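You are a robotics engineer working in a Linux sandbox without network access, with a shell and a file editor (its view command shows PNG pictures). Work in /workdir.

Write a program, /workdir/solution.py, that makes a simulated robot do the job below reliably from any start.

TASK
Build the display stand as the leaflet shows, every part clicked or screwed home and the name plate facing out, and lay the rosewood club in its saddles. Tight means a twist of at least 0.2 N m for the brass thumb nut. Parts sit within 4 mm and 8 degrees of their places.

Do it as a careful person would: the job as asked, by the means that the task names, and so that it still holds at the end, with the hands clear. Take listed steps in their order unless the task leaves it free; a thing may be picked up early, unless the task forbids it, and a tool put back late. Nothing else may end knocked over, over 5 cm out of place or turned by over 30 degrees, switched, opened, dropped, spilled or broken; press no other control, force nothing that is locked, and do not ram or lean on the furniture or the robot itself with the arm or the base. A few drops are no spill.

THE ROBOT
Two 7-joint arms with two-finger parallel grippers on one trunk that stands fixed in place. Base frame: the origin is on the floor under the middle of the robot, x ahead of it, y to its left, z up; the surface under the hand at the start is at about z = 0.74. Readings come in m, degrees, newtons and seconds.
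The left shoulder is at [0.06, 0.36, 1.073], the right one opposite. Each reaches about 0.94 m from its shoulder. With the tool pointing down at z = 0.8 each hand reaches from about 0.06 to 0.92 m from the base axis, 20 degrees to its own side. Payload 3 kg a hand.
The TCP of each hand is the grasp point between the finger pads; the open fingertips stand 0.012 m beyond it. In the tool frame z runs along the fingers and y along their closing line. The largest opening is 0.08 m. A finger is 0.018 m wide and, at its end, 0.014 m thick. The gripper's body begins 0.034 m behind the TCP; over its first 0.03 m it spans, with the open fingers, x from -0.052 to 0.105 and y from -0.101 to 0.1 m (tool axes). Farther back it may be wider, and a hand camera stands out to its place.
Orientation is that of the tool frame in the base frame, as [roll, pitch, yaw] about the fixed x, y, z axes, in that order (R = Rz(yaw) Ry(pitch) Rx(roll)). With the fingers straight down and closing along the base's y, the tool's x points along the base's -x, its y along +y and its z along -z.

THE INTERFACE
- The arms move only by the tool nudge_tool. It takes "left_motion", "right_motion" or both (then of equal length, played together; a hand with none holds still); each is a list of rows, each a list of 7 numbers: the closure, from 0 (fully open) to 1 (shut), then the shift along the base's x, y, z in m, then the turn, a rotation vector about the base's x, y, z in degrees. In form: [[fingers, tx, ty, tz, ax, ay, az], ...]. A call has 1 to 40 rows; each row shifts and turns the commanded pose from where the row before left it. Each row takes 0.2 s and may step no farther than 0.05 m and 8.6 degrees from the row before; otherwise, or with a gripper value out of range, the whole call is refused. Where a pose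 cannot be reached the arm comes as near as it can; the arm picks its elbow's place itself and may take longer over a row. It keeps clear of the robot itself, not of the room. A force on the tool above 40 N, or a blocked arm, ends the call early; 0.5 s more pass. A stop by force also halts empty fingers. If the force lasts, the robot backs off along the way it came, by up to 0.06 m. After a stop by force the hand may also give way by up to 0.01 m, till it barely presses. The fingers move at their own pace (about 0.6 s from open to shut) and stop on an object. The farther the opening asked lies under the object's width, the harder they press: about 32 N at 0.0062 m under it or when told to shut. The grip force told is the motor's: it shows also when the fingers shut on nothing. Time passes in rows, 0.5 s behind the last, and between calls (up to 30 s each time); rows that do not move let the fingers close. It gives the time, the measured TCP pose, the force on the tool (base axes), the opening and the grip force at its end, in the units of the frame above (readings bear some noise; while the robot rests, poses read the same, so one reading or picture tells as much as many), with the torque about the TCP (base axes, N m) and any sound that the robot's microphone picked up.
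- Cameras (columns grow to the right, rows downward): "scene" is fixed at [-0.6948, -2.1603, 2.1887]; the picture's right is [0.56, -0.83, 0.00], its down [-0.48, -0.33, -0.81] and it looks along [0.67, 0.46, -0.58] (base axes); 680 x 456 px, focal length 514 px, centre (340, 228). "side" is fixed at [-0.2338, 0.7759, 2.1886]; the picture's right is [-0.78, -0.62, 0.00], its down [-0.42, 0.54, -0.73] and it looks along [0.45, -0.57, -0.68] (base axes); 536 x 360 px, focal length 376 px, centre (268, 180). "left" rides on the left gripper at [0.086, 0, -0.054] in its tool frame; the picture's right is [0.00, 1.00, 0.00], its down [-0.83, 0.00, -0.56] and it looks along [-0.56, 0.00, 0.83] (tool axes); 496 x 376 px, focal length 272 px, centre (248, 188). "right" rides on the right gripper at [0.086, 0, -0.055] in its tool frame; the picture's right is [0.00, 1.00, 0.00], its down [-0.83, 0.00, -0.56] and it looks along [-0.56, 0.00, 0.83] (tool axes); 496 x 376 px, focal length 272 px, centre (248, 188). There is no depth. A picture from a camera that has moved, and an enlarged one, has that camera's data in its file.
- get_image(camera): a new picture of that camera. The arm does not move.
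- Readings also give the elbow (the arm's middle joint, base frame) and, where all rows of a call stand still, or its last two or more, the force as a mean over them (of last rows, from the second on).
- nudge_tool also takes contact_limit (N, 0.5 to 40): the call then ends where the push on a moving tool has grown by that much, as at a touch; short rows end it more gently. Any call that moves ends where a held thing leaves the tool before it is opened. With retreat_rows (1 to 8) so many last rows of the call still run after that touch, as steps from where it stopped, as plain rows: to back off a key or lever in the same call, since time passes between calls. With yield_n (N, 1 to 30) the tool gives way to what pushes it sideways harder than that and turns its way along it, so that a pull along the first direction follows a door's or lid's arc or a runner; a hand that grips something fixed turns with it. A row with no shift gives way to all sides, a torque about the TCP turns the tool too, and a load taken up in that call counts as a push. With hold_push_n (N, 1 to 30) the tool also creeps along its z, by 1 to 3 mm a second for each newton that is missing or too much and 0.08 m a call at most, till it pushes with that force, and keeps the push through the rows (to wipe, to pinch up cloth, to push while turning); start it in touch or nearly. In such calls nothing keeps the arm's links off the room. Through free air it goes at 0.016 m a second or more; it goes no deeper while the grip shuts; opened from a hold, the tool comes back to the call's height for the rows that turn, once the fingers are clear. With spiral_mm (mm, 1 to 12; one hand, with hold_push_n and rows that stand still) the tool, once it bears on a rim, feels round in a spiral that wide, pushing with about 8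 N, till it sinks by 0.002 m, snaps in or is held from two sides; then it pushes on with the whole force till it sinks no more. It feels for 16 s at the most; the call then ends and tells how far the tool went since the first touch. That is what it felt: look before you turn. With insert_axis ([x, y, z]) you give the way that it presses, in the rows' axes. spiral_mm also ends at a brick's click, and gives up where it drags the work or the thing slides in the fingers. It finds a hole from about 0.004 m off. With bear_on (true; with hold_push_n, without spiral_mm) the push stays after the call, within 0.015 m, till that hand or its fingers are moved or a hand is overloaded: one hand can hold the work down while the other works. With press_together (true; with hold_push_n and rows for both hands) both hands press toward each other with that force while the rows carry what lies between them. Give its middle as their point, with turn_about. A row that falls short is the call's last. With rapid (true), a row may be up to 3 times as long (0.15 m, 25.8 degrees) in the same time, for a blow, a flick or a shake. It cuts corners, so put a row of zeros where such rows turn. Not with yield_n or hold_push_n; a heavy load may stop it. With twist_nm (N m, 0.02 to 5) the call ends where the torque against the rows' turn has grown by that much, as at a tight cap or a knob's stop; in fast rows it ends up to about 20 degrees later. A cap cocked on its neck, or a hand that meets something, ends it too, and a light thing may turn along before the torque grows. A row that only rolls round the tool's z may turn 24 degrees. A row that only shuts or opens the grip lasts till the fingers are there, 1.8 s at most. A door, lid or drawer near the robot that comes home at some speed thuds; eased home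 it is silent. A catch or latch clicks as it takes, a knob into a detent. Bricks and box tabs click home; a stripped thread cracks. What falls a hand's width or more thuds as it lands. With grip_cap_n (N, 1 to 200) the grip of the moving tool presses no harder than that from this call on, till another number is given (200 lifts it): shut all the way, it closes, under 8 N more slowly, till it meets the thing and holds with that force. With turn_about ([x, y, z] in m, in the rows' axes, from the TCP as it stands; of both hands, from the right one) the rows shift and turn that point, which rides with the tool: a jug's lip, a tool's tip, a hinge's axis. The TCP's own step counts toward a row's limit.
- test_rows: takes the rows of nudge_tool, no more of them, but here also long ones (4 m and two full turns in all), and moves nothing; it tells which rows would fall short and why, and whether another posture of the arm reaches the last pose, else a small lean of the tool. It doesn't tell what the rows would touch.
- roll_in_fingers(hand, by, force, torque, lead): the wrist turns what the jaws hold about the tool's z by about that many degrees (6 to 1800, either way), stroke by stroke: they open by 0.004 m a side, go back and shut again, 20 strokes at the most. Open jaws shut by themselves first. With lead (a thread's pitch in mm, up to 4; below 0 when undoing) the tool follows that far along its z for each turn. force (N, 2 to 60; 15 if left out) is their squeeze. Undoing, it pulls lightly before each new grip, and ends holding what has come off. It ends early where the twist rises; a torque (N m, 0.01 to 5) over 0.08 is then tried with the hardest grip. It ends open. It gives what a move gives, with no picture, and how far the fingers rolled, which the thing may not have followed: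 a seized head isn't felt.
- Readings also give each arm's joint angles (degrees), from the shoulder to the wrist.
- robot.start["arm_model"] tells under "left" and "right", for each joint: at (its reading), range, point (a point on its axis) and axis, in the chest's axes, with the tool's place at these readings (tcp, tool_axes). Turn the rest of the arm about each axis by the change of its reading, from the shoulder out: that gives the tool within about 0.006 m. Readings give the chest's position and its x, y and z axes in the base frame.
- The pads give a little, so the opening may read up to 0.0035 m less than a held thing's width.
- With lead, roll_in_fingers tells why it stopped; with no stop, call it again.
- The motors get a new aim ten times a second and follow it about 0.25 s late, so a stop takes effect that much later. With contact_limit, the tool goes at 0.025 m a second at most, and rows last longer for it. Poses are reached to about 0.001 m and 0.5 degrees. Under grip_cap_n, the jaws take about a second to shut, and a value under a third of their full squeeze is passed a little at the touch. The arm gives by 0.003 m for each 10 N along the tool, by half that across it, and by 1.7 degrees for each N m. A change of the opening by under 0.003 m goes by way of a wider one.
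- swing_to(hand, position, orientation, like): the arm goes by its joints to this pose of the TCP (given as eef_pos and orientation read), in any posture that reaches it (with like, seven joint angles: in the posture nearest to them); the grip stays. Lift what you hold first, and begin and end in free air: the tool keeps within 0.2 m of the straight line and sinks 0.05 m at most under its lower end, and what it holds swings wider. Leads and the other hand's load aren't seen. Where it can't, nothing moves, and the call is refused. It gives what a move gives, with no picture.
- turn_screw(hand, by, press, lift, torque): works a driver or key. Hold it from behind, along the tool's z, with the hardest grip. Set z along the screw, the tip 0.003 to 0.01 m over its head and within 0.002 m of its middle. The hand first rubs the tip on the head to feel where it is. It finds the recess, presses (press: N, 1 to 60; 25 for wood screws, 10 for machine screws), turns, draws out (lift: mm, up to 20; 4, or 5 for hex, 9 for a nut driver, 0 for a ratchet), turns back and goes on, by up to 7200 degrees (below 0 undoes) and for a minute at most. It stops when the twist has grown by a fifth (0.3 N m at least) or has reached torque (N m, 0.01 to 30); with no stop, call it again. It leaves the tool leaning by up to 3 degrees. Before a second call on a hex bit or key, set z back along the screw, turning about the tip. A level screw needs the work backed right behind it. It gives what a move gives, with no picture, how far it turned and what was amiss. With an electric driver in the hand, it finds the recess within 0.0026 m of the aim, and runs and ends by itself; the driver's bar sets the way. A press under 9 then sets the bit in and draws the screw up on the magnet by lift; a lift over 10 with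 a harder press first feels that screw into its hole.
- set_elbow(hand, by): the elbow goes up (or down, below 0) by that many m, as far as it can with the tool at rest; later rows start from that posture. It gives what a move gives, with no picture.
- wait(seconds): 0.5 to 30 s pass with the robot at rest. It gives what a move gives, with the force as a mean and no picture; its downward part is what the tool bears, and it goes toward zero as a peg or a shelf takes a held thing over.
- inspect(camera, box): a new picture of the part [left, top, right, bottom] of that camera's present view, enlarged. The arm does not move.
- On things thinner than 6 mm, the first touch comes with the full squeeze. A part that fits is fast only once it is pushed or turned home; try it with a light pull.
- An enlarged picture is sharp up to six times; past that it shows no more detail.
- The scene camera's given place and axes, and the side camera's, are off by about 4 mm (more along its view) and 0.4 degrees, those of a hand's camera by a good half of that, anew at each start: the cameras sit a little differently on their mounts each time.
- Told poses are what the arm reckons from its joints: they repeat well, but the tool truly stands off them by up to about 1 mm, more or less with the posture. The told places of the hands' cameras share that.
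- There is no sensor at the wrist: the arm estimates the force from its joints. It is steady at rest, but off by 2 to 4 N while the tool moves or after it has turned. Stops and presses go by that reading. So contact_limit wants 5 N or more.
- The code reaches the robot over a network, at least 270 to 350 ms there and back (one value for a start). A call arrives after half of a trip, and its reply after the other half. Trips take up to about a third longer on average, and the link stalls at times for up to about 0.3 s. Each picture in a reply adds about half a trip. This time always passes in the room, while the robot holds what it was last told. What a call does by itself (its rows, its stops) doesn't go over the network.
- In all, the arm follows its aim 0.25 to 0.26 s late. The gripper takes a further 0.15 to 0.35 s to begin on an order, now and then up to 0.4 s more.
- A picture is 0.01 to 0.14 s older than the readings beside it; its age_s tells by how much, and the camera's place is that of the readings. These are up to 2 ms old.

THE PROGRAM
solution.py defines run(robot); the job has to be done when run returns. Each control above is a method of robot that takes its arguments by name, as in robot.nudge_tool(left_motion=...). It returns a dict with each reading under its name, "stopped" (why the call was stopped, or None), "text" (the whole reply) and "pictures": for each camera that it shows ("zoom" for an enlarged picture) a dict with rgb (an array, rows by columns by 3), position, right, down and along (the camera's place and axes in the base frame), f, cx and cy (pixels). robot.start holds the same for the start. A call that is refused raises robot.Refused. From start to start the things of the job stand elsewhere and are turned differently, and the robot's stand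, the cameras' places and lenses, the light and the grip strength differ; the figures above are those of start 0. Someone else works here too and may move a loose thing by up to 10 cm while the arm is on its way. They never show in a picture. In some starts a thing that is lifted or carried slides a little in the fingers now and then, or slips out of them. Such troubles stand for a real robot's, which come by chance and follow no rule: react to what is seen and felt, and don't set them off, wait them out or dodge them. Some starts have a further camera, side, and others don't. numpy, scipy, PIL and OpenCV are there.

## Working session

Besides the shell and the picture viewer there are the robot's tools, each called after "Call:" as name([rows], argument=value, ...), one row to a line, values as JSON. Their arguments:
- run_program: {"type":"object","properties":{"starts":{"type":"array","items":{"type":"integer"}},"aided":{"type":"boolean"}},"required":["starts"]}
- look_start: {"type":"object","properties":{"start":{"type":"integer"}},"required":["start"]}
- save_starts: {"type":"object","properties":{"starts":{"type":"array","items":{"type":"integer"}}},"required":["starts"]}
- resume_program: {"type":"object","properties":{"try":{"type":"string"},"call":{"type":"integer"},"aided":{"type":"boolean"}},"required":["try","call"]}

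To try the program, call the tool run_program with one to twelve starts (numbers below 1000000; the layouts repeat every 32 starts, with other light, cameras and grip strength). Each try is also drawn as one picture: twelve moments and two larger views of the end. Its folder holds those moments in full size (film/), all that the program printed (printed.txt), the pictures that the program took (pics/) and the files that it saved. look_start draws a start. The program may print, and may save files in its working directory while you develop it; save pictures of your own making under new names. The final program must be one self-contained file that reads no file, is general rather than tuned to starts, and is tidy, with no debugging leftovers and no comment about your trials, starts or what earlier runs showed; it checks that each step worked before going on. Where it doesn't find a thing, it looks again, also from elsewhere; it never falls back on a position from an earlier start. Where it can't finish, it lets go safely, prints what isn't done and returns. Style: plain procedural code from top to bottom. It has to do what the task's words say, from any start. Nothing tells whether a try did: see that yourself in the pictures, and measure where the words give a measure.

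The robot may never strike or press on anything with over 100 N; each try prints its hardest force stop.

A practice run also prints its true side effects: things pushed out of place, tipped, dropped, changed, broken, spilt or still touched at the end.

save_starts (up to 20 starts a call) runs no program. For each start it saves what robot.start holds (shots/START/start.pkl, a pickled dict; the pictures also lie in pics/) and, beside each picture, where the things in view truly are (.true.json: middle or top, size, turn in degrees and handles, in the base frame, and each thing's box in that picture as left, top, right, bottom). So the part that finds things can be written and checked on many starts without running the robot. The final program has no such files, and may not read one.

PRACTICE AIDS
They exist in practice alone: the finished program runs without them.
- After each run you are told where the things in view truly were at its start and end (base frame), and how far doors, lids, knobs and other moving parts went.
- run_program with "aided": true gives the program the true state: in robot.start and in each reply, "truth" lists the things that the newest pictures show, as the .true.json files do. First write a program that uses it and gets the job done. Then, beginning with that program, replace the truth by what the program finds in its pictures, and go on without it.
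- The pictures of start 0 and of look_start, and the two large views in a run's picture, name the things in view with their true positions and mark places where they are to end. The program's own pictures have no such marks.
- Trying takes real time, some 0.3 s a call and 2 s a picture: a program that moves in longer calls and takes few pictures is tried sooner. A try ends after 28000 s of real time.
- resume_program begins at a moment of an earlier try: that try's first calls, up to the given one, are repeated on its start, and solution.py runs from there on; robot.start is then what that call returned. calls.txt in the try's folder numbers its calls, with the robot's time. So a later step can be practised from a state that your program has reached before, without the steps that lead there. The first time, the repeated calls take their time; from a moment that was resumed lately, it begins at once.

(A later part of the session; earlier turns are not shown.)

```bash
cd /workdir && cat src/e_finding.py
```

```text
# ---------------------------------------------------------------- finding things on the table

def make_chart(views, low, high, cell_size):
    """A top view of the table between two corners, whose layers are worked out when they are first needed."""
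    xs, ys = (np.arange(low[axis], high[axis], cell_size) for axis in (0, 1))
    grid, parts = np.stack(np.meshgrid(xs, ys), -1), []
    points = np.dstack([grid, np.full(grid.shape[:2], cell['table'] + 0.02)])
    for view in views:
        rays = view['pose'][:3, 3] - points
        distance = np.linalg.norm(rays, axis=-1)
        rows, columns = np.nonzero(in_view(view, project(view, points), -30) & (rays[..., 2] > 0.45 * distance))
        if len(rows) > 50:
            window = slice(rows.min(), rows.max() + 1), slice(columns.min(), columns.max() + 1)
            blur = 0.35 * cell_size * view['f'] / np.median(distance[window])
            if blur > 1.5:
                view = dict(view, image=cv2.GaussianBlur(view['image'], (0, 0), blur))
            parts.append((view, window, (rays[..., 2] / distance ** 3)[window].astype(np.float32)))
    return dict(parts=parts, size=cell_size, grid=grid, layers={}, sheets={})


def seen_on_plane(chart, height):
    """For each view: its window of the chart, what it shows of a level plane there, and how well it shows it."""
    for view, window, weight in chart['parts']:
        lens = np.array([[view['f'], 0, view['centre'][0] - 0.5], [0, view['f'], view['centre'][1] - 0.5], [0, 0, 1]])
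        plane = np.c_[np.eye(3, 2) * chart['size'], np.r_[chart['grid'][window][0, 0], height] - view['pose'][:3, 3]]
        warp = dict(M=lens @ view['pose'][:3, :3].T @ plane, dsize=weight.shape[::-1], flags=cv2.WARP_INVERSE_MAP | 1)
        clear = cv2.erode(cv2.warpPerspective(view['clear'].astype(np.float32), **warp), np.ones((3, 3)))
        yield window, cv2.warpPerspective(view['image'], **warp), weight * (clear > 0.99)


def layer(chart, level):
    """The plane so many cells above the table, over all views: its colours, and the cosine and sine of twice the
    angle of its edges."""
    if level not in chart['layers']:
        sums, channels = np.zeros((*chart['grid'].shape[:2], 6), np.float32), np.ones((1, 3), np.float32)
        for window, top, weight in seen_on_plane(chart, cell['table'] + level * chart['size']):
            dx, dy = cv2.Sobel(top, -1, 1, 0, scale=1 / 8), cv2.Sobel(top, -1, 0, 1, scale=1 / 8)
            cos, sin = cv2.transform(dy * dy - dx * dx, channels), cv2.transform(-2 * dx * dy, channels)
            norm = cv2.magnitude(cos, sin) + 0.16 * cv2.transform(top, channels) + 9
            sums[window] += np.dstack([top, cos / norm, sin / norm, np.ones_like(norm)]) * weight[..., None]
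        chart['layers'][level] = (sums[..., :5] / (sums[..., 5:] + 1e-3)).astype(np.float16)
    return chart['layers'][level].astype(np.float32)


def evidence(chart, level, sought):
    """For each cell, from -64 to 64, how well it shows a stuff, or an edge that runs at so many times 15 degrees."""
    plane = layer(chart, level)
    if sought in COLOURS:
        return -64 * np.minimum(tint_error(plane[..., :3], sought), 1)
    return 64 * (plane[..., 3] * np.cos(sought * np.pi / 6) + plane[..., 4] * np.sin(sought * np.pi / 6))


def match_pattern(chart, points, sought, pad):
    """For each cell, the mean evidence for a pattern of points laid there."""
    cells, sheets = np.round(points / chart['size']).astype(int), chart['sheets']
    rows, columns = chart['grid'].shape[:2]
    common = (cells[:, 2] == cells[:, 2, None]).mean(1) > (0.05 if rows * columns > 20000 else 0)
    pattern = {(*place, what) for place, what, use in zip(cells.tolist(), sought, common) if use}
    score = np.zeros((rows, columns), np.int16)
    for x, y, level, what in pattern:
        if (level, what, pad) not in sheets:
            sheets[level, what, pad] = np.pad(evidence(chart, level, what).astype(np.int8), pad)
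        score += sheets[level, what, pad][pad + y:pad + y + rows, pad + x:pad + x + columns]
    return score / np.float32(64 * len(pattern))


def peaks(chart, merit, count, radius):
    """The highest cells of a map over the chart that lie at least so many cells apart."""
    merit = merit.copy()
    for _ in range(count):
        peak = np.unravel_index(merit.argmax(), merit.shape)
        yield peak
        merit[np.linalg.norm(chart['grid'] - chart['grid'][peak], axis=-1) < radius * chart['size']] = -np.inf


def candidates(chart, model, count, rest, floors, colour=0.5):
    """The likeliest poses, with their scores, of a shape that lies as at rest, with any yaw, on one of the floors."""
    places, tangents = outline(model, rest, 10 * UP)
    length = span(model) / chart['size']
    step, pad = min(12, np.degrees((3 if colour else 4.5) / length)), int(length) + 2
    options = [frame(floor * MM * UP, turn('z', yaw)) @ rest for floor in floors
               for yaw in np.arange(0, 360 if lean(rest) % 180 else model['period'] or 1, step)]
    best, choice = np.full(chart['grid'].shape[:2], -1, np.float32), np.zeros(chart['grid'].shape[:2], int)
    for number, pose in enumerate(options):
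        ways = np.round(heading(pose[:3, :3] @ tangents.T) / 15).astype(int) % 12
        score = match_pattern(chart, carry_points(pose, places), ways.tolist(), pad)
        if colour:
            stuffs = itertools.repeat(model['stuff'])
            score += colour * match_pattern(chart, carry_points(pose, model['marks']), stuffs, pad)
        choice[score > best] = number
        best = np.maximum(best, score)
    return [(shifted(options[choice[peak]], np.r_[chart['grid'][peak], cell['table']]), float(best[peak]))
            for peak in peaks(chart, best, count, 6)]


def find_table_top(views):
    """The outline of the table: the largest patch of its wood, less the darker shelf and sides that show below."""
    chart = make_chart(views, (0.1, -1), (1.3, 1), 0.004)
    colours = layer(chart, 0)[..., :3]
    wood = cv2.morphologyEx((tint_error(colours, 'table top') < 0.2).astype(np.uint8), cv2.MORPH_OPEN, np.ones((4, 4)))
    _, patches, sizes, _ = cv2.connectedComponentsWithStats(cv2.dilate(wood, np.ones((9, 9))))
    around = patches == 1 + sizes[1:, cv2.CC_STAT_AREA].argmax()
    places, slopes = chart['grid'][around], np.dstack(np.gradient(colours[..., 1])[::-1])[around]
    top = places[wood[around] > 0]
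    for side, fringe in (0, 0.13), (90, 0.07), (-90, 0.07):
        borders = []
        for inward in turn('z', side + np.arange(-5, 5.1, 0.5)[:, None])[:, :2, 0]:
            depths = (places @ inward).min() + np.arange(0, fringe, 0.004)
            steps = np.histogram(places @ inward, depths + 1e-4, weights=slopes @ inward)[0]
            borders.append((steps.max(), inward, depths[steps.argmax() + 1]))
        _, inward, depth = max(borders, key=lambda border: border[0])
        top = top[top @ inward > depth]
    return cv2.convexHull(top.astype(np.float32))


def from_table_edge(place):
    return cv2.pointPolygonTest(cell['table top'], (float(place[0]), float(place[1])), True)


def nudges_for(model):
    """Further poses to begin a fit from: shifted ones for an angular shape, turned ones for a lettered round one."""
    if model['lathe']:
        return [frame(rotation=turn('z', spin)) for spin in range(30, model['period'], 30)]
    offsets = [(5, 0, 0), (0, 6, 0)] + [(18, 0, 0)] * int(span(model) > 0.4)
    return [frame(np.array(offset) * way * MM) for offset in offsets for way in (1, -1)]


def spin_doubt(model):
    return np.degrees(0.006 / span(model)) if model['period'] else 0.01


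def lettering(plate, views, others):
    """How well the best view of the plate's front shows letters in their lines, and none on the strip below them."""
    heights = np.array([3, 6, 9, 18, 26, 28, 30, 32])
    face = carry_points(plate['pose'], spots(range(-44, 45, 2), (-3,), heights))
    best, score = 0, 0.02
    for view in views:
        free, ray = in_sight(view, face, others).reshape(45, 8), unit(view['pose'][:3, 3] - face.mean(0))
        quality = -ray @ plate['pose'][:3, 1] * free.mean()
        if quality > max(best, 0.05):
            grey = sample(view['image'], project(view, face).reshape(45, 8, 2)).mean(2)
            contrast, free = np.minimum(np.abs(np.diff(np.log(grey + 5), axis=0)), 0.2), free[1:] & free[:-1]
            lines, strip = (contrast[free & rows].sum() / ((free & rows).sum() + 10)
                            for rows in (heights > 12, heights < 12))
            best, score = quality, lines - strip
    return score


def as_it_reads(plate, views):
    """Of the four poses that give the plate the same outline, the one that its lettering shows."""
    centre = frame(plate['model']['bounds'].mean(0))
    poses = [plate['pose'] @ centre @ frame(rotation=turn('zx', angles)) @ inverse(centre)
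             for angles in itertools.product((0, 180), repeat=2)]
    cell['letters'] = [round(float(lettering(dict(plate, pose=pose), views, cell['things'])), 3) for pose in poses]  # DEV
    return max(poses, key=lambda pose: lettering(dict(plate, pose=pose), views, cell['things']))


def floors_at(place, others, radius):
    """The heights above the table, in mm, of the surfaces round a place; the widest ones come first."""
    across = np.linspace(-radius, radius, 7)
    columns = spots(across, across, np.arange(0.5, 100)) + (*place[:2], cell['table'])
    filled = distance_from(others, columns, 0.002).reshape(49, 100) < 0
    heights, counts = np.unique((filled * np.arange(1, 101)).max(1), return_counts=True)
    return heights[np.argsort(-counts)]


def set_on_floor(thing):
    """Puts an upright thing at just the height of the table or of a tray's floor, if it is near that."""
    in_tray = floors_at(middle(thing), [other for other in others_than(thing) if 'tray' in other['kind']], 0)[0] > 0
    floor = cell['table'] + thing['model']['floors'][-1 if in_tray else 0] * MM
    if abs(thing['pose'][2, 3] - floor) < 0.0035:
        thing['pose'][2, 3] = floor


def appraise(thing, views, others):
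    """Fits a likely upright thing to the nearest of the views, and rates how well it shows in them."""
    model, probes = thing['model'], np.vstack([middle(thing), corners(thing)])
    views = sorted((view for view in views if in_view(view, project(view, probes)).sum() > 1),
                   key=lambda view: np.linalg.norm(view['pose'][:3, 3] - probes[0]))[:5 if span(model) < 0.1 else 8]
    doubt, nudges = (4, 4, 2, 0.01, 0.01, spin_doubt(model)), [] if model['lathe'] else nudges_for(model)
    thing['pose'], share = fit(thing, views, others, doubt, (4, 2.5, 1.5), nudges)
    return share - 0.3 * colour_error(thing, views, others)


def overlaps(thing, others, share):
    """Whether over this share of a thing would lie within or under the others; trays only count among themselves."""
    inner = carry_points(thing['pose'], body_points(thing['model']))
    rivals = [other for other in others if ('tray' in other['kind']) == ('tray' in thing['kind'])]
    return any(np.mean(distance_from(rivals, inner + rise * UP) < -0.001) > share for rise in (0, 0.007))


def upright_things(chart, views, kind, count):
    """Things of a kind that may stand upright on the table, each with its rating."""
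    model, rated = SHAPES[kind], []
    for pose, score in candidates(dict(chart, sheets={}), model, count, frame(), model['floors']):
        for flip in (0, 180) if model['period'] == 360 else (0,):
            thing = make_thing(kind, pose @ frame(rotation=turn('z', flip)))
            if kind != 'leaflet':
                rated.append((appraise(thing, views, cell['things']) + 0.3 * score, thing))
            elif thing['pose'][0, 1] > 0.5:  # it is set up to be read, so it faces the robot
                rated.append((appraise(thing, views, cell['things']) + score - 0.5, thing))
            thing['note'] = (round(score, 2), round(rated[-1][0], 2) if rated else 0, cell.get('seen'))  # DEV
    cell['rated'] = cell.get('rated', []) + rated  # DEV
    return [(rating, thing) for rating, thing in rated if from_table_edge(middle(thing)) > -0.01]


def cell_size_for(kind):
    return 0.004 if span(SHAPES[kind]) > 0.15 else 0.002


def table_chart(views, cell_size):
    outline_points = cell['table top'][:, 0]
    return make_chart(views, outline_points.min(0) - 0.02, outline_points.max(0) + 0.02, cell_size)


def search(views, wanted):
    """Looks all over the table for the kinds listed, large ones first, and takes in the things that it finds."""
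    found = []
    for size in 0.004, 0.002:
        kinds = [kind for kind in dict.fromkeys(wanted) if cell_size_for(kind) == size]
        chart = table_chart(views, size) if kinds else None
        rated = [entry for kind in kinds for entry in upright_things(chart, views, kind, 5 + 2 * wanted.count(kind))]
        for rating, thing in sorted(rated, key=lambda entry: -entry[0]):
            lacking = wanted.count(thing['kind']) > sum(other['kind'] == thing['kind'] for other in found)
            if rating > 0.4 and lacking and not overlaps(thing, cell['things'], 0.12):
                found.append(thing)
                cell['things'].append(thing)
    return found


def leanings(model):
    """Rotations that, with any yaw after them, give all the ways in which a shape may come to lie."""
    if model['lathe']:
        return [turn('x', roll) for roll in range(0, 181, 15)]
    if span(model) < 0.1:
        tipped = itertools.product(range(0, 180, 30), np.arange(22.5, 180, 22.5))
        return [turn('zx', angles) for angles in [(0, 0), (0, 180), *tipped]]
    pitches = np.degrees(np.arange(-2, 3) * 0.012 / span(model))
    return [turn('xy', angles) for angles in itertools.product(model['rolls'], pitches)]


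def may_lie(part):
    """Whether the part, so posed, neither floats nor lies in the table or in the place of a known thing."""
    gaps = distance_from(cell['things'], carry_points(part['pose'], body_points(part['model'])))
    height = part['pose'][2, 3] - at_rest(part['model'], part['pose'][:3, :3])[2, 3] - cell['table']
    is_known = np.mean(gaps < 0.001) > 0.8 or overlaps(part, cell['things'], 0.45)
    return height > -0.003 - 0.008 * span(part['model']) and min(height, gaps.min()) < 0.009 and not is_known


def refined(kind, pose, views):
    """Fits a part that may lean to close views; gives its merit, the share of its edges that show, and the part."""
    part, others, model = make_thing(kind, pose), cell['things'], SHAPES[kind]
    tilt, spin = np.degrees(0.006 / span(model)), spin_doubt(model)
    part['pose'], _ = fit(part, views, others, (4, 4, 4, 8, tilt, spin), (4, 3, 2))
    part['pose'], share = fit(part, views, others, (2, 2, 2, 4, tilt / 2, spin), (2.5, 1.5, 1, 0.7),
                              nudges_for(model) if model['lathe'] else ())
    count = edge_count(part, views, others)
    if count < 25 * len(views) or not may_lie(part):
        share = 0
    return (share - 0.3) * count, share, part


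def without_known_edges(view):
    """The view with a band along each edge of the known things masked out."""
    clear = view['clear'].astype(np.uint8)
    for thing in cell['things']:
        places, tangents = visible_edges(thing, view, others_than(thing))
        for place, tangent in zip(carry_points(thing['pose'], places), tangents @ thing['pose'][:3, :3].T):
            start, end = project(view, [place - 0.006 * tangent, place + 0.006 * tangent]).astype(int).tolist()
            cv2.line(clear, start, end, 0, int(0.003 * view['f'] / np.linalg.norm(place - view['pose'][:3, 3])) + 1)
    return dict(view, clear=clear > 0)


def lay_level(part):
    """Takes a long part to lie flat on the table if it all but does; from afar, heights show less well than that."""
    level = frame((*middle(part)[:2], cell['table']), turn('z', heading(part['pose'][:3, 0])))
    level = level @ at_rest(part['model'], np.eye(3))
    if np.abs(corners(part) - corners(dict(part, pose=level))).max() < 0.007:
        part['pose'] = level


def poses_near(kind, views, place):
    """The poses in which a part may lie near a place, in the order in which their outlines suit the views."""
    model, half = SHAPES[kind], span(SHAPES[kind]) * 0.6 + 0.03
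    chart = make_chart(map(without_known_edges, views), place[:2] - half, place[:2] + half, cell_size_for(kind))
    floors = {*model['floors'], *floors_at(place, cell['things'], 25)[:3]}
    floors |= {floor - model['tenon'] for floor in floors if floor > 20}
    rough = [entry for rotation in leanings(model) for floor in floors
             for entry in candidates(chart, model, 2, at_rest(model, rotation), [floor], colour=0)]
    return (pose for pose, _ in sorted(rough, key=lambda entry: -entry[1]) if may_lie(make_thing(kind, pose)))


def tumbled(part):
    """Poses in which a round part has the same middle, and its axis in any direction."""
    for roll, yaw in [(0, 0), (180, 0), *itertools.product(range(30, 180, 30), range(0, 360, 30))]:
        yield frame(middle(part), turn('xz', (roll, yaw))) @ frame(-part['model']['bounds'].mean(0))


def recognise(kind, views, place, guess=None):
    """The part of this kind that close views show near a place, however it lies; None if they show none."""
    def best_fit(poses, *earlier):
        return max([*earlier, *(refined(kind, pose, views) for pose in poses)], key=lambda entry: entry[0])

    best = best_fit([] if guess is None else [guess], (-np.inf, 0, None))
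    if best[1] < 0.6:
        best = best_fit(itertools.islice(poses_near(kind, views, place), 48), best)
    if 0.2 < best[1] < 0.6 and SHAPES[kind]['lathe']:
        best = best_fit(tumbled(best[2]), best)
    _, share, part = best
    if kind == 'plate' and share > 0.45:
        part = refined(kind, as_it_reads(part, views), views)[2]
        print('      letters', cell['letters'])  # DEV
    if kind == 'club' and share > 0.45:
        lay_level(part)
    cell['fits'] = [best]  # DEV
    if part: note('recognise', make_thing(kind, part['pose'] if guess is None else guess), part['pose'], share, best[0], views)  # DEV
    return part if share > 0.45 else None


def loose_and_mounted():
    mounted = [make_thing(kind, cell['stand']['pose'] @ frame(np.array(foot) * MM)) for kind, foot, _ in cell['done']]
    return mounted + [dict(thing) for thing in cell['things']]


def come_or_gone():
    """The parts that are known to have come to their places or left them since the overview was taken."""
    then, now = cell['at first'], loose_and_mounted()
    return [thing for things, others in ((then, now), (now, then)) for thing in things
            if 'widths' in thing['model'] and all(apart(thing['pose'], other['pose']) > 0.006 for other in others)]


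def difference(old, new, known):
    """A view that shows where two views from the same stop differ; where the known things are, it counts for less."""
    pixels = np.dstack(np.indices(new['clear'].shape)[::-1]) + 0.5
    rays = np.dstack([(pixels - new['centre']) / new['f'], np.ones(new['clear'].shape)])
    before = sample(old['image'], project(old, carry_points(new['pose'], 0.3 * rays)))
    before, after = (np.log(image + 15) for image in (before, new['image']))
    before += np.median(after - before)
    excess = np.maximum(cv2.erode(before, np.ones((3, 3))) - after, after - cv2.dilate(before, np.ones((3, 3))))
    weight = np.ones(new['clear'].shape, np.float32)
    for thing in known:
        hull = cv2.convexHull(project(new, corners(thing, 0.005)).clip(-5000, 5000).astype(np.int32))
        cv2.fillConvexPoly(weight, hull, 0.15)
    return dict(new, image=np.dstack([weight * np.clip(excess.max(2) - 0.03, 0, 0.15)] * 3))


def changed_places(views, count):
    """The places at which these views differ the most from those of the overview; broad shadows count for less."""
    known, change = come_or_gone(), 0
    pairs = [(old, new) for old in cell['overview'] for new in views if old['stop'] is new['stop']]
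    chart = table_chart([difference(old, new, known) for old, new in pairs], 0.002)
    for level in 2, 7, 12, 17, 22:
        fine, broad = (cv2.GaussianBlur(layer(chart, level)[..., 0], (0, 0), blur) for blur in (5, 15))
        change = np.maximum(change, fine - 0.8 * broad)
    top = cv2.fillConvexPoly(0 * change, ((cell['table top'] - chart['grid'][0, 0]) / 0.002).astype(np.int32), 1)
    change *= cv2.erode(top, np.ones((11, 11)))
    cell['fresh'] = change  # DEV
    return [np.r_[chart['grid'][peak], cell['table']] for peak in peaks(chart, change, count, 20)]
```

```bash
cd /workdir && cat src/f_planning.py
```

```text
# ---------------------------------------------------------------- planning grips and ways

# Boxes round a finger (from its pad outward) and round the rest of the hand: two corners and a spacing, in mm.
FINGER_BOXES = [((-9, 0, -8), (9, 14.5, 12), 4), ((-10, 7, -20), (10, 22, -8), 6), ((-12, 8, -34), (12, 29, -20), 6)]
BODY_BOXES = [((-32, -101, -70), (32, 101, -34), 9), ((-52, -18, -70), (105, 18, -34), 9),
              ((-55, -100, -130), (105, 100, -100), 30), ((-60, -60, -300), (60, 60, -130), 40)]
FINGER, HAND_BODY = (np.vstack([skin(*box) for box in boxes]) for boxes in (FINGER_BOXES, BODY_BOXES))
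SLACK = 0.009  # how much wider than a part the fingers open
DETOUR = 0.4  # the cost of setting a part down on the way


def other_hand(hand):
    return HANDS[1 - HANDS.index(hand)]


def finger_points(gap):
    finger = FINGER + (0, gap / 2, 0)
    return np.vstack([finger, finger * (1, -1, 1)])


def hand_points(gap):
    return np.vstack([finger_points(gap), HAND_BODY])


def hand_as_thing(pose, gap):
    boxes = [np.array(box[:2]) for box in BODY_BOXES]
    boxes += [(np.array(box[:2]) + (0, gap / 2 / MM, 0)) * (1, side, 1) for box in FINGER_BOXES for side in (-1, 1)]
    solids = [np.r_[box.mean(0), np.ptp(box, axis=0) / 2, 0, 0] * MM for box in boxes]
    return dict(kind='hand', model=shape([np.zeros((0, 13))], solids, None, None, 360), pose=pose)


def room_for(points, obstacles):
    """1 where the points have room all round, though they may be just above a floor; 0 where they touch."""
    rooms = [distance_from(obstacles, points + rise * UP, room).min() / room
             for rise, room in ((0.002, 0.001), (0.006, 0.006))]
    return min(*rooms, (points[:, 2].min() + 0.002 - cell['table']) / 0.001)


def raised(pose):
    """The pose from which the empty hand passes over all but the leaflet."""
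    standing = [thing for thing in cell['things'] if thing['kind'] != 'leaflet' and 'held' not in thing]
    ceiling = max([corners(thing)[:, 2].max() for thing in standing] + [cell['table'] + 0.08])
    lowest = carry_points(pose, hand_points(0.04))[:, 2].min()
    return shifted(pose, max(ceiling + 0.018 - lowest, 0) * UP)


def make_grip(pose, width, cost):
    """A grip: the tool's pose in the part's frame, the part's width there (given in mm), and how awkward it is."""
    return dict(pose=pose, width=width * MM, cost=cost)


def fits_hand(model, grip):
    """Whether the shape is clear of the open fingers and of the palm."""
    points = carry_points(grip['pose'], finger_points(grip['width'] + SLACK))
    palm = carry_points(grip['pose'], HAND_BODY[HAND_BODY[:, 2] > -0.05])
    return distance_to(model['solids'], points).min() > 0.0005 and distance_to(model['solids'], palm).min() > 0.003


def grips(part):
    """The ways to hold a part so that it can be put in its seat, plain ones first."""
    model, found = part['model'], []
    tilts = [(pitch, 0) for pitch in range(-50, 51, 10)]
    tilts += list(itertools.product((-20, 0, 20), (-16, -8, 8, 16))) if part['kind'] == 'club' else []
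    for (rank, handle), (yaw, width), (pitch, roll) in itertools.product(
            enumerate(model['handles']), model['widths'].items(), tilts):
        pose = tool_pose(np.array(handle) * MM, yaw, pitch, roll)
        tips = carry_points(pose, finger_points(width * MM + SLACK))
        pose = shifted(pose, (pose[2, 3] - 0.012 - tips[:, 2].min()) * UP)
        found.append(make_grip(pose, width, (pitch / 42) ** 2 + (roll / 25) ** 2 + 0.06 * rank))
    return sorted((grip for grip in found if fits_hand(model, grip)), key=lambda grip: grip['cost'])


def was_refused(hand, place):
    return any(hand == other and apart(place, pose) < 0.006 and np.linalg.norm(turn_between(place, pose)) < 8
               for other, pose in cell['refused'])


def best_stance(hand, grip, pose, period, obstacles):
    """Of the turns that leave a part at this pose the same, the one that suits the grip best, with its rating."""
    options = []
    for spin in range(0, 360, period or 15):
        turned = pose @ frame(rotation=turn('z', spin))
        place = turned @ grip['pose']
        ease = min(1.6 - 3 * abs(place[2, 1]), (-place[2, 2] - 0.1) / 0.3)
        if ease > 0 and reach_margin(hand, place) > 0 and not was_refused(hand, place):
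            options.append((min(ease, arm_ease(hand, place)), turned))
    best = 0, None
    for ease, turned in sorted(options, key=lambda option: -option[0]):
        if ease > best[0]:
            place = turned @ grip['pose']
            room = room_for(carry_points(place, hand_points(grip['width'] + SLACK)), obstacles)
            rating = min(ease, room, arm_ease(hand, raised(place)) if room > best[0] else 0)
            best = max(best, (rating, turned), key=lambda entry: entry[0])
    return best


def obstacles_for(part, pose):
    return [thing for thing in others_than(part) if distance_from([thing], pose[None, :3, 3], 0.3)[0] < 0.27]


def stances(part, pose, choice, period, only=None):
    """For each hand and grip that can hold the part at this pose: the cost, and the pose turned to suit."""
    obstacles, found = obstacles_for(part, pose), {}
    for (number, grip), hand in itertools.product(enumerate(choice), HANDS):
        if only is None or (hand, number) in only:
            rating, turned = best_stance(hand, grip, pose, period, obstacles)
            if rating > 0.1:
                found[hand, number] = dict(cost=2 * (1 - rating) ** 2 + grip['cost'] / 2, pose=turned, grip=grip)
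    return found


def least_cost(found):
    return min((stance['cost'] for stance in found.values()), default=np.inf)


def best_move(part, sources, targets):
    """A plan: the part, the hand and its grip, the part's poses before and after, and how it is to rest meanwhile."""
    plans = [dict(part=part, hand=key[0], grip=sources[key]['grip'], source=sources[key]['pose'], rest=np.eye(3),
                  target=targets[key]['pose'], cost=sources[key]['cost'] + targets[key]['cost'])
             for key in sources if key in targets]
    return min(plans, key=lambda plan: plan['cost'], default=dict(cost=np.inf))


def free_spots(part, count, rest, hands):
    """Poses on the bare table where the part, turned by rest and any yaw, could wait; those in easy reach first."""
    low, high = cell['table top'][:, 0].min(0), cell['table top'][:, 0].max(0)
    places = spots(*(np.arange(a, b, 7) for a, b in zip(low / MM, high / MM)), (cell['table'] / MM + 6,))
    from_edge, others = np.array([from_table_edge(place) for place in places]), others_than(part)
    reach = np.array([np.linalg.norm(places[:, :2] - cell['shoulder'][hand][:2], axis=1) for hand in hands])
    merit = np.minimum(distance_from(others, places, 0.09), 1.3 * from_edge)
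    merit -= np.maximum(reach.max(0) - 0.72, 0) / 3 + np.maximum(0.36 - reach.min(0), 0) / 3
    body, resting, chosen = body_points(part['model'], 8), at_rest(part['model'], rest), []
    for _ in range(count):
        chosen.append(places[merit.argmax()])
        merit[np.linalg.norm(places - chosen[-1], axis=1) < 0.05] = -np.inf
    yaws = range(0, 360 if lean(resting) > 1 else part['model']['period'] or 1, 45)
    for nearer, (x, y, _), yaw in itertools.product((0, 0.012), chosen, yaws):
        pose = frame((x - nearer, y, cell['table']), turn('z', yaw)) @ resting
        points = carry_points(pose, body)
        on_table = from_table_edge((x - nearer, y)) > 0.02 and min(map(from_table_edge, points[::3])) > -0.008
        if on_table and distance_from(others, points).min() > 0.008:
            yield pose


def brink(place, width):
    """1 at the table's edge and beyond; it fades over this width."""
    return np.exp(-max(from_table_edge(place), 0) / width)


def resting_places(part, hand, grip, rest, least):
    """The free spots at which the hand can put the part down with at least this rating."""
    period = 360 if lean(frame(rotation=rest)) > 1 else part['model']['period']
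    for spot in free_spots(part, 16, rest, [hand]):
        rating, pose = best_stance(hand, grip, spot, period, obstacles_for(part, spot))
        if rating > least:
            yield pose


def choose_plan(parts, seat):
    """The best way to bring one of the parts to the seat, or else to a spot from where it can go there."""
    best = dict(cost=np.inf)
    for part in parts:
        choice, period = grips(part), part['model']['period']
        sources, targets = stances(part, part['pose'], choice, period), stances(part, seat, choice, period)
        for target in targets.values():
            target['cost'] += target['grip']['cost'] + 3 * (part['kind'] == 'nut' and target['grip']['cost'] > 0)
        best = min(best, dict(best_move(part, sources, targets), aim='seat'), key=lambda plan: plan['cost'])
        for spot in free_spots(part, 14, np.eye(3), HANDS):
            if best['cost'] <= least_cost(sources) + least_cost(targets) + DETOUR + 0.2:
                break
            between = stances(part, spot, choice, period, sources.keys() | targets.keys())
            first = best_move(part, sources, between)
            cost = first['cost'] + DETOUR + brink(spot[:2, 3], 0.02) + best_move(part, between, targets)['cost']
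            best = min(best, dict(first, aim='table', cost=cost), key=lambda plan: plan['cost'])
    return best if best['cost'] < np.inf else None


def loose_grips(part):
    """Grips from all sides for a part that has fallen over, or lies too close to something."""
    model, upward, found = part['model'], part['pose'][2, :3], []
    level = heading(upward) if model['lathe'] else 0
    yaws = dict.fromkeys(range(0, 180, 30), model['widths'][0]) if model['lathe'] else model['widths']
    clamps = [(turn('z', level + yaw)[:, 1], width) for yaw, width in yaws.items() if yaw < 180]
    if part['kind'] == 'club':
        clamps = [(unit(np.cross(upward, (1, 0, 0))), model['widths'][0])]
    thickness = np.ptp(model['bounds'][:, 2]) / MM
    if thickness < 45:
        clamps.append((UP, thickness))
    cheeks = [((np.array([0, 1.0, 0]), 7), cheek) for cheek in model['cheeks']]
    for (across, width), waist in [*itertools.product(clamps, model['waists']), *cheeks]:
        if abs(across @ upward) > 0.45:
            continue
        down = unit(across * (across @ upward) - upward)
        for side, pitch, back in itertools.product((-1, 1), range(-60, 61, 10), (0, 4, 8, 10)):
            rotation = np.transpose([np.cross(side * across, down), side * across, down]) @ turn('y', pitch)
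            pose = frame((waist - back * rotation[:, 2]) * MM, rotation)
            cost = (pitch / 60) ** 2 + (back / 14) ** 2 + 0.3 * (waist in model['cheeks'])
            found.append(make_grip(pose, width, cost))
    return [grip for grip in found if fits_hand(model, grip)]


def toppling_plans(part, hand, grip):
    """Ways to turn the part about the fingers' closing line and put it down so that it falls back on its foot."""
    across, points = grip['pose'][:3, 1], carry_points(grip['pose'], hand_points(grip['width'] + SLACK))
    for residual in range(-part['model']['steady'], part['model']['steady'] + 1, 10) if abs(across[2]) < 0.1 else ():
        rest = Rotation.from_rotvec(across * residual, degrees=True).as_matrix()
        place = at_rest(part['model'], rest)
        if carry_points(place, points)[:, 2].min() > 0.001 and (place @ grip['pose'])[2, 2] < -0.25:
            yield dict(rest=rest, cost=(residual / 40) ** 2 + 1 + (place @ grip['pose'])[2, 2])


def taking_grips(part, grip):
    """The grips by which the other hand can take the part from this one, to stand it upright."""
    giver = hand_as_thing(grip['pose'], grip['width'] + SLACK)
    for other in grips(part):
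        for spin in range(0, 360, part['model']['period'] or 30) if other['cost'] < 0.6 else ():
            pose = frame(rotation=turn('z', spin)) @ other['pose']
            if pose[:3, 2] @ grip['pose'][:3, 2] < 0.1:
                points = carry_points(pose, hand_points(other['width'] + SLACK))
                room = min(distance_from([giver], points - back * pose[:3, 2], 0.01).min() for back in (0, 0.015))
                if room > 0.004 and points[:, 2].min() > 0:
                    yield dict(other, pose=pose)


def meeting_pose(part, giver, given, taken):
    """A pose of the part in the air before the robot at which both hands hold it with ease, or None."""
    between = unit(taken['pose'][:3, 2] - given['pose'][:3, 2])
    aligned = Rotation.align_vectors([(0, SIDE[giver], 0)], [between])[0].as_matrix()
    best = 0.4, None
    for angle in range(0, 360, 15):
        rotation = turn('y', angle) @ aligned
        pose = frame((0.42, 0, cell['table'] + 0.3) - rotation @ part['model']['bounds'].mean(0), rotation)
        tools = [(giver, pose @ given['pose']), (other_hand(giver), pose @ taken['pose'])]
        if not any(was_refused(*entry) for entry in tools):
            rating = min(min(arm_ease(hand, place), 0.8) - place[2, 2] for hand, place in tools)
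            best = max(best, (rating, pose), key=lambda entry: entry[0])
    return best[1]


def righting_plan(part):
    """A way to stand a fallen part up: by turning the wrist, or with the other hand, or first to move it clear."""
    found = stances(part, part['pose'], loose_grips(part), 360)
    picks = [dict(stance, part=part, hand=hand, source=part['pose'], rest=part['pose'][:3, :3], aim='table')
             for (hand, _), stance in sorted(found.items(), key=lambda entry: entry[1]['cost'])]
    topples = [dict(pick, rest=plan['rest'], cost=pick['cost'] + plan['cost'])
               for pick in picks for plan in toppling_plans(part, pick['hand'], pick['grip'])]
    for plan in sorted(topples, key=lambda plan: plan['cost'])[:12]:
        for target in resting_places(part, plan['hand'], plan['grip'], plan['rest'], 0.5):
            return dict(plan, target=target)
    for pick in picks[:150] if lean(part['pose']) > 60 and part['kind'] != 'club' else ():
        for taken in itertools.islice(taking_grips(part, pick['grip']), 6):
            target = meeting_pose(part, pick['hand'], pick['grip'], taken)
            if target is not None:
                return dict(pick, aim='other hand', target=target, taken=taken)
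    for pick in picks[:12]:
        for target in resting_places(part, pick['hand'], pick['grip'], pick['rest'], 0.3):
            return dict(pick, target=target, last_resort=True)
    return None


def dragging_plan(part):
    """A way to draw a part that is hemmed in to where it can be gripped, with the fingertips pressed on its top."""
    model, pose, others = part['model'], part['pose'], others_than(part)
    body = carry_points(pose, np.vstack([body_points(model), model['edges'][:, :3]]))
    waist = carry_points(pose, np.array(model['waists'][-1]) * MM)
    top = np.r_[waist[:2], body[np.linalg.norm((body - waist)[:, :2], axis=1) < 0.01, 2].max() + 0.013]
    presses = [make_grip(inverse(pose) @ tool_pose(top, yaw, pitch), 0, (pitch / 42) ** 2)
               for yaw in range(0, 360, 30) for pitch in (0, 20, 35)]
    sources, choice = stances(part, pose, presses, 360), grips(part) if lean(pose) < 20 else loose_grips(part)
    touching = min(distance_from(others, body + 0.002 * UP).min(), 0) - 0.0003
    for distances in (0.03, 0.015), (0.05, 0.08):
        plans = []
        for distance, bearing in itertools.product(distances, range(0, 360, 30)):
            shift = distance * turn('z', bearing)[:, 0]
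            swept = np.vstack([body + 0.002 * UP + shift * share for share in np.linspace(0, 1, int(distance / 0.003))])
            if distance_from(others, swept, 0.001).min() > touching and from_table_edge(middle(part) + shift) > 0.02:
                target = shifted(pose, shift)
                plan = best_move(part, sources, stances(part, target, presses, 360))
                cost = 3 * least_cost(stances(part, target, choice, 360)) + brink(middle(part) + shift, 0.02)
                plans.append(dict(plan, aim='drag', cost=plan['cost'] + cost))
        if any(plan['cost'] < 4 for plan in plans):
            return min(plans, key=lambda plan: plan['cost'])
    return None


def route(hand, start, goal):
    """The poses by which the empty hand goes up and across to above goal, round the leaflet and its shoulder."""
    ends = raised(start), raised(goal)
    first, last = (np.r_[pose[:3, 3], tool_angles(hand, pose)] for pose in ends)
    points, leaflets = hand_points(WIDEST)[::5], things_of('leaflet')
    best = -np.inf, None
    for share, radius in [(0.5, None), *itertools.product((0.5, 0.2, 0.8), (0.55, 0.45, 0.38))]:
        via = first + (last - first) * share
        if radius:
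            via[:2] = cell['shoulder'][hand][:2] + radius * unit(via[:2] - cell['shoulder'][hand][:2])
        stops = np.vstack([np.linspace(first, via, 7), np.linspace(via, last, 7)])
        path = [tool_pose(stop[:3], *stop[3:]) for stop in stops]
        rating = min(min(arm_ease(hand, pose) + 0.3, distance_from(leaflets, carry_points(pose, points)).min() / 0.03)
                     for pose in path)
        if rating > best[0] + 0.05:
            best = rating, [path[7]] if radius else []
        if rating > 0.95:
            break
    return [ends[0], *best[1], ends[1]]


def map_cells(points):
    """The column and row of the height map under each of the points."""
    return np.clip((points[..., :2] + (0.2, 1.2)) / 0.004, 0, (399, 599)).astype(np.int32)


def height_map(things):
    """For cells of 4 mm: the top of the tallest of the things within 12 mm, or else a little over the table."""
    heights = np.full((600, 400), cell['table'] + 0.006, np.float32)
    boxes = [carry_points(thing['pose'], solid[:3] + FOOTPRINT * (solid[3:6] + solid[7]))
             for thing in things for solid in thing['model']['solids']]
    for box in sorted(boxes, key=lambda box: box[:, 2].max()):
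        cv2.fillConvexPoly(heights, cv2.convexHull(map_cells(box)), float(box[:, 2].max()))
    return cv2.dilate(heights, cv2.getStructuringElement(cv2.MORPH_ELLIPSE, (7, 7)))


def room_to_slide(part, grasp):
    """How far a part can slide down in the fingers and still be held, with the tool at this pose in its frame."""
    return np.clip(part['model']['bounds'][1, 2] - grasp[2, 3] + 0.011, 0.006, 0.023)


def low_route(hand, start, goal, part, grip):
    """The poses by which a part is carried to above goal: just over what is in the way, and off the table's edge."""
    heights, load = height_map(others_than(part)), carry_points(inverse(grip['pose']), body_points(part['model'], 9))
    points, arms = np.vstack([load, hand_points(grip['width'])[::3]]), np.linalg.norm(load, axis=1)
    margins = np.full(len(points), 0.012)
    margins[:len(load)] = max(0.012, room_to_slide(part, grip['pose']) + 0.006) + 0.08 * arms
    first, last = (np.r_[pose[:3, 3], tool_angles(hand, pose)] for pose in (start, goal))
    across, options = unit(np.cross(UP, (last - first)[:3])), []
    for share, aside in [(0.5, 0), *itertools.product((0.2, 0.5, 0.8), (-0.18, -0.12, -0.06, 0.06, 0.12, 0.18))]:
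        via, stops = first + (last - first) * share + np.r_[aside * across, 0, 0, 0], [first]
        for begin, end in (first, via), (via, last):
            sweep = np.radians(np.linalg.norm((end - begin)[3:])) * max(arms.max(), 0.1)
            stops += list(np.linspace(begin, end, int((np.linalg.norm((end - begin)[:2]) + sweep) / 0.012) + 2)[1:])
        path = [tool_pose((*stop[:2], 0), *stop[3:]) for stop in stops]
        placed = np.array([carry_points(pose, points) for pose in path])
        columns, rows = np.moveaxis(map_cells(placed), -1, 0)
        levels = (heights[rows, columns] + margins - placed[..., 2]).max(1)
        levels[[0, -1]] = np.maximum(levels[[0, -1]], (first[2], last[2]))
        steps = np.arange(len(path))
        levels = (levels - 0.01 * np.maximum(np.abs(steps - steps[:, None]) - 1, 0)).max(1)
        path = [shifted(pose, level * UP) for pose, level in zip(path, levels)]
        fall = levels + placed[:, :len(load), 2].min(1) - cell['table']
        strain = sum(max(0.5 - arm_ease(hand, pose), 0) ** 2 for pose in path[::3])
        options.append((fall @ [1 + 5 * brink(stop, 0.06) for stop in stops] + 20 * strain, path))
    return min(options, key=lambda option: option[0])[1]


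def vantage_poses(place, size):
    """A hand, and poses from which its camera sees a thing of this size at a place from three different sides."""
    options = {hand: [] for hand in HANDS}
    for yaw, (back, pitch) in itertools.product(range(0, 360, 20), ((-0.04, -20), (0.03, 5), (0.08, 15), (0.14, 30))):
        away = np.array([-back, 0, 0.11]) * max(1, size / 0.17)
        pose = raised(tool_pose(place + turn('z', yaw) @ away, yaw, pitch))
        eye = carry_points(pose, cell['mount']['left'][:3, 3])
        sight_line = np.linspace(place + 0.015 * UP, eye, 30)[2:]
        if (distance_from(cell['things'], sight_line, 0.001).min() > 0
                and distance_from(things_of('leaflet'), carry_points(pose, hand_points(WIDEST)[::3])).min() > 0.02):
            for hand in HANDS:
                if arm_ease(hand, pose) > 0.8:
                    options[hand].append((pose, unit(eye - place)))
    hand = max(HANDS, key=lambda hand: len(options[hand]))
    trios = itertools.combinations(options[hand][::len(options[hand]) // 30 + 1], min(3, len(options[hand])))
    best = max(trios, key=lambda trio: min((-a[1] @ b[1] for a, b in itertools.combinations(trio, 2)), default=0)
               - 1.5 * sum(abs(ray[2] - 0.8) for _, ray in trio))
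    return hand, sorted((pose for pose, _ in best), key=lambda pose: tool_angles(hand, pose)[0])
```

```bash
cd /workdir && cat src/g_looking.py
```

```text
# ---------------------------------------------------------------- getting about, and looking

FIXTURES = ['plinth', 'leaflet', 'brass tray', 'pillar tray']
NEAR_ROWS = (0.42, -22), (0.56, -15)
FURTHER_ROWS = (0.36, -10), (0.66, 10)


def park(hand):
    """Takes an arm out of the other's way, and brings its elbow back on top."""
    rest = tool_pose((0.36, 0.6 * SIDE[hand], 1.02), 0)
    if apart(tool(hand), rest) > 0.02:
        move(hand, *route(hand, tool(hand), rest), pace=0.049, settle=0)
    if np.abs(reading(hand, 'joint angles')[[2, 4]]).max() > 25 or apart(tool(hand), rest) > 0.02:
        try:
            command('swing_to', hand=hand, position=rest[:3, 3].tolist(), orientation=[180, 0, 180],
                    like=[-39, -15, 0, 140, 0, 55, -39])
        except cell['robot'].Refused:
            print('    refused swing')  # DEV
            move(hand, rest)


def travel(hand, goal):
    """Takes the empty hand to above the goal."""
    park(other_hand(hand))
    return move(hand, *route(hand, tool(hand), goal))


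def lookouts(rows):
    """The hands and poses from which the table is surveyed, for rows of x and pitch."""
    return [(hand, tool_pose((x, y * SIDE[hand], cell['table'] + 0.23), 0, pitch)) for hand in HANDS
            for number, (x, pitch) in enumerate(rows) for y in (0.54, 0.32, 0.1)[::1 - 2 * (number % 2)]]


def tour(stops):
    views = []
    for stop in stops:
        ask_gap(stop[0], WIDEST)
        travel(*stop)
        views.append(dict(take_view(stop[0]), stop=stop))
    return views


def find_plinth(views):
    """Finds the table's outline and the plinth in the views, or else in further ones; tells whether it has."""
    for rows in ((0.62, 0),), ((0.5, -5), (0.62, -15)), None:
        cell['table top'] = find_table_top(views)
        if search(views, ['plinth']):
            cell['stand'] = things_of('plinth')[0]
            return True
        if rows:
            views += tour(lookouts(rows))
    return False


def survey():
    """Sets up both cameras and finds all things of the job; tells whether the plinth was among them."""
    for hand in HANDS:
        park(hand)
    cell['overview'] = views = []
    for hand in HANDS:
        stops = [stop for stop in lookouts(NEAR_ROWS) if stop[0] == hand]
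        for _, pose in stops[1:4]:
            travel(hand, pose)
            if calibrate(hand) > 0.8:
                break
        views += tour(stops)
    if not find_plinth(views):
        return False
    lacking = FIXTURES[1:] + [kind for kind, _, _ in STEPS]
    for rows in [(min(cell['stand']['pose'][0, 3] + 0.11, 0.76), -5)], FURTHER_ROWS:
        if lacking:
            views += tour(lookouts(rows)[::-1])
            cell['table top'] = find_table_top(views)
            for thing in search(views, lacking):
                lacking.remove(thing['kind'])
    heights = [thing['pose'][2, 3] - np.array(thing['model']['floors']) * MM for thing in cell['things']]
    cell['table'] += np.median([min(options - cell['table'], key=abs) for options in heights])
    for thing in cell['things']:
        set_on_floor(thing)
    cell['at first'] = loose_and_mounted()
    report()  # DEV
    return True


def survey_again():
    """Goes round the lookouts once more, and takes note where a large thing has been moved; gives the views."""
    views = tour(sorted((view['stop'] for view in cell['overview']), key=lambda stop: stop[0]))
    for kind in FIXTURES + ['club']:
        known = [thing for thing in things_of(kind) if 'held' not in thing]
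        rest, cell['things'] = cell['things'], others_than(*known)
        found = search(views, [kind]) if known or kind in FIXTURES else []
        cell['things'] = rest + found * (not known)
        for thing, fresh in zip(known, found):
            print('    again', kind, (fresh['pose'] - thing['pose'])[:3, 3] * 1e3, fresh['note'][:2])  # DEV
            if kind == 'plinth' and thing['pose'][:3, 0] @ fresh['pose'][:3, 0] < 0:
                fresh['pose'] = fresh['pose'] @ frame(rotation=turn('z', 180))
            if apart(thing['pose'], fresh['pose']) > 0.004 or abs(turn_between(thing['pose'], fresh['pose'])[2]) > 1:
                thing['pose'] = fresh['pose']
                set_on_floor(thing)
    return views


def find_stand_again():
    """Surveys the table for the stand; if that has been shifted, later changes are told from the new views."""
    before, views = dict(cell['stand']), survey_again()
    if np.abs(corners(before) - corners(cell['stand'])).max() > 0.006:
        cell['overview'], cell['at first'] = views, loose_and_mounted()


def views_round(place, size, details=()):
    """Views from three sides of a thing of this size at a place, with enlarged ones of the details' places."""
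    hand, poses = vantage_poses(place, size)
    views = []
    for pose in poses:
        ask_gap(hand, WIDEST)
        travel(hand, pose)
        views.append(take_view(hand, place + FOOTPRINT * (size * 0.6 + 0.025) * (1, 1, 0.4)))
        views += [take_view(hand, detail + 0.05 * FOOTPRINT) for detail in details]
    return views


def club_ends(pose):
    return carry_points(pose, SHAPES['club']['solids'][[0, -1], :3])


def sight_ball(club):
    """Corrects the club's place along its length from close views of its ball."""
    views = views_round(club_ends(club['pose'])[1], 0.07)
    pose, share = fit(club, views, cell['things'], (3, 2, 2, 0.01, 0.01, 0.01))
    if views: note('ball', club, pose, share, share, views)  # DEV
    if share > 0.4:
        club['pose'] = club['pose'] @ frame((inverse(club['pose']) @ pose)[:3, 3] * (1, 0, 0))


def examine(kind, place, guess=None):
    """Looks closely at a place, and takes in a part of this kind that lies there; gives it or None."""
    place = np.r_[place[:2], cell['table'] + floors_at(place, cell['things'], 0)[0] * MM + 0.01]
    views = views_round(place, span(SHAPES[kind]), club_ends(guess) if kind == 'club' and guess is not None else ())
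    part = recognise(kind, views, place, guess) if views else None
    if part and kind == 'club':
        sight_ball(part)
    print('! examine', kind, place[:2], part and (part['pose'][:3, 3], round(lean(part['pose']))))  # DEV
    if part:
        part['examined'] = True
        cell['things'].append(part)
    return part


def look_for(kind):
    """Surveys the table for a part that has gone astray, and examines the likely places; tells whether it is found."""
    views = survey_again()
    changed, seen = changed_places(views, 20), []
    for more in None, FURTHER_ROWS:
        views += tour(lookouts(more)) if more else []
        rated = upright_things(table_chart(views, cell_size_for(kind)), views, kind, 8)
        rated = sorted((entry for entry in rated if may_lie(entry[1])), key=lambda entry: -entry[0])
        likely = [middle(thing) for rating, thing in rated if rating > 0.6]
        for place in likely + changed + [middle(thing) for _, thing in rated[:4]]:
            if all(np.linalg.norm((place - other)[:2]) > 0.015 for other in seen):
                seen.append(place)
                if examine(kind, place):
                    return True
    return False


def find_again(part, place, guess=None):
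    """Gives up what is known of a part's pose and looks for it, first at this place."""
    cell['things'] = others_than(part)
    found = examine(part['kind'], place, guess)
    if not found:
        look_for(part['kind'])
    return found


def still_there(hand, part):
    """Takes a close picture of a part at rest and corrects its pose; tells whether it is in the picture."""
    model, views = part['model'], [take_view(hand, corners(part, 0.012))]
    doubt, nudges = (4, 4, 0.3, 0.01, 0.01, spin_doubt(model)), nudges_for(model)
    if lean(part['pose']) > 1 or part['kind'] == 'club':
        doubt, nudges = (1, 1, 1, 0.5, 0.5, spin_doubt(model) / 4), []
    pose, share = fit(part, views, others_than(part), doubt, (5, 3, 1.5, 1), nudges)
    note('look', part, pose, share, share, views)  # DEV
    if share > 0.45:
        part['pose'] = pose
    return share > (0.2 if 'faint' in part else 0.45)


def sight_stand(views, least=0.3):
    """Corrects the pose of the stand; tells whether at least this share of its edges is in the pictures."""
    stand = cell['stand']
    if edge_count(stand, views, others_than(stand)) < 150:
        return True
    level = frame((*stand['pose'][:2, 3], cell['table'] + 0.024), turn('z', heading(stand['pose'][:3, 0])))
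    doubt, reaches = (5, 5, 0.7, 0.2, 0.2, 1.5), (7, 4, 2.5, 1.5, 1)
    pose, share = fit(dict(stand, pose=level), views, others_than(stand), doubt, reaches)
    note('stand', stand, pose, share, share, views)  # DEV
    if share > 0.3:
        stand['pose'] = pose
    return share > least


def sight_held(part, view, hidden_behind=()):
    """Corrects the pose of a held part, which may have slid down or swung in the fingers; tells whether it shows."""
    grasp, others, spin = tool(part['hand']), others_than(part) + list(hidden_behind), spin_doubt(part['model'])
    if part['kind'] == 'club':  # so near the camera that it fills the picture
        return True
    pose, share = fit(part, [view], others, (2, 2, 0.7, 1, 1, min(spin, 1)), (4, 2.5, 1.5, 1, 0.7))
    depths = np.arange(0, room_to_slide(part, inverse(part['held'])) + 0.002, 0.003)
    slides = [inverse(part['pose']) @ shifted(grasp, -depth * UP) @ frame(rotation=turn('y', swing)) @ part['held']
              for depth, swing in itertools.product(depths, (0, -6, 6, -12, 12))]
    slid, better = fit(part, [view], others, (2, 2, 2, 3, 3, min(spin, 3)), (3, 2, 1.2, 0.7), slides * (share < 0.7))
    if better > share + 0.12:
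        print('      SLID', part['kind'], round(share, 2), round(better, 2))  # DEV
        pose, share = slid, better
    note('held', part, pose, share, share, [view])  # DEV
    if share > 0.45:
        part['pose'], part['held'] = pose, inverse(grasp) @ pose
    return share > 0.45
```

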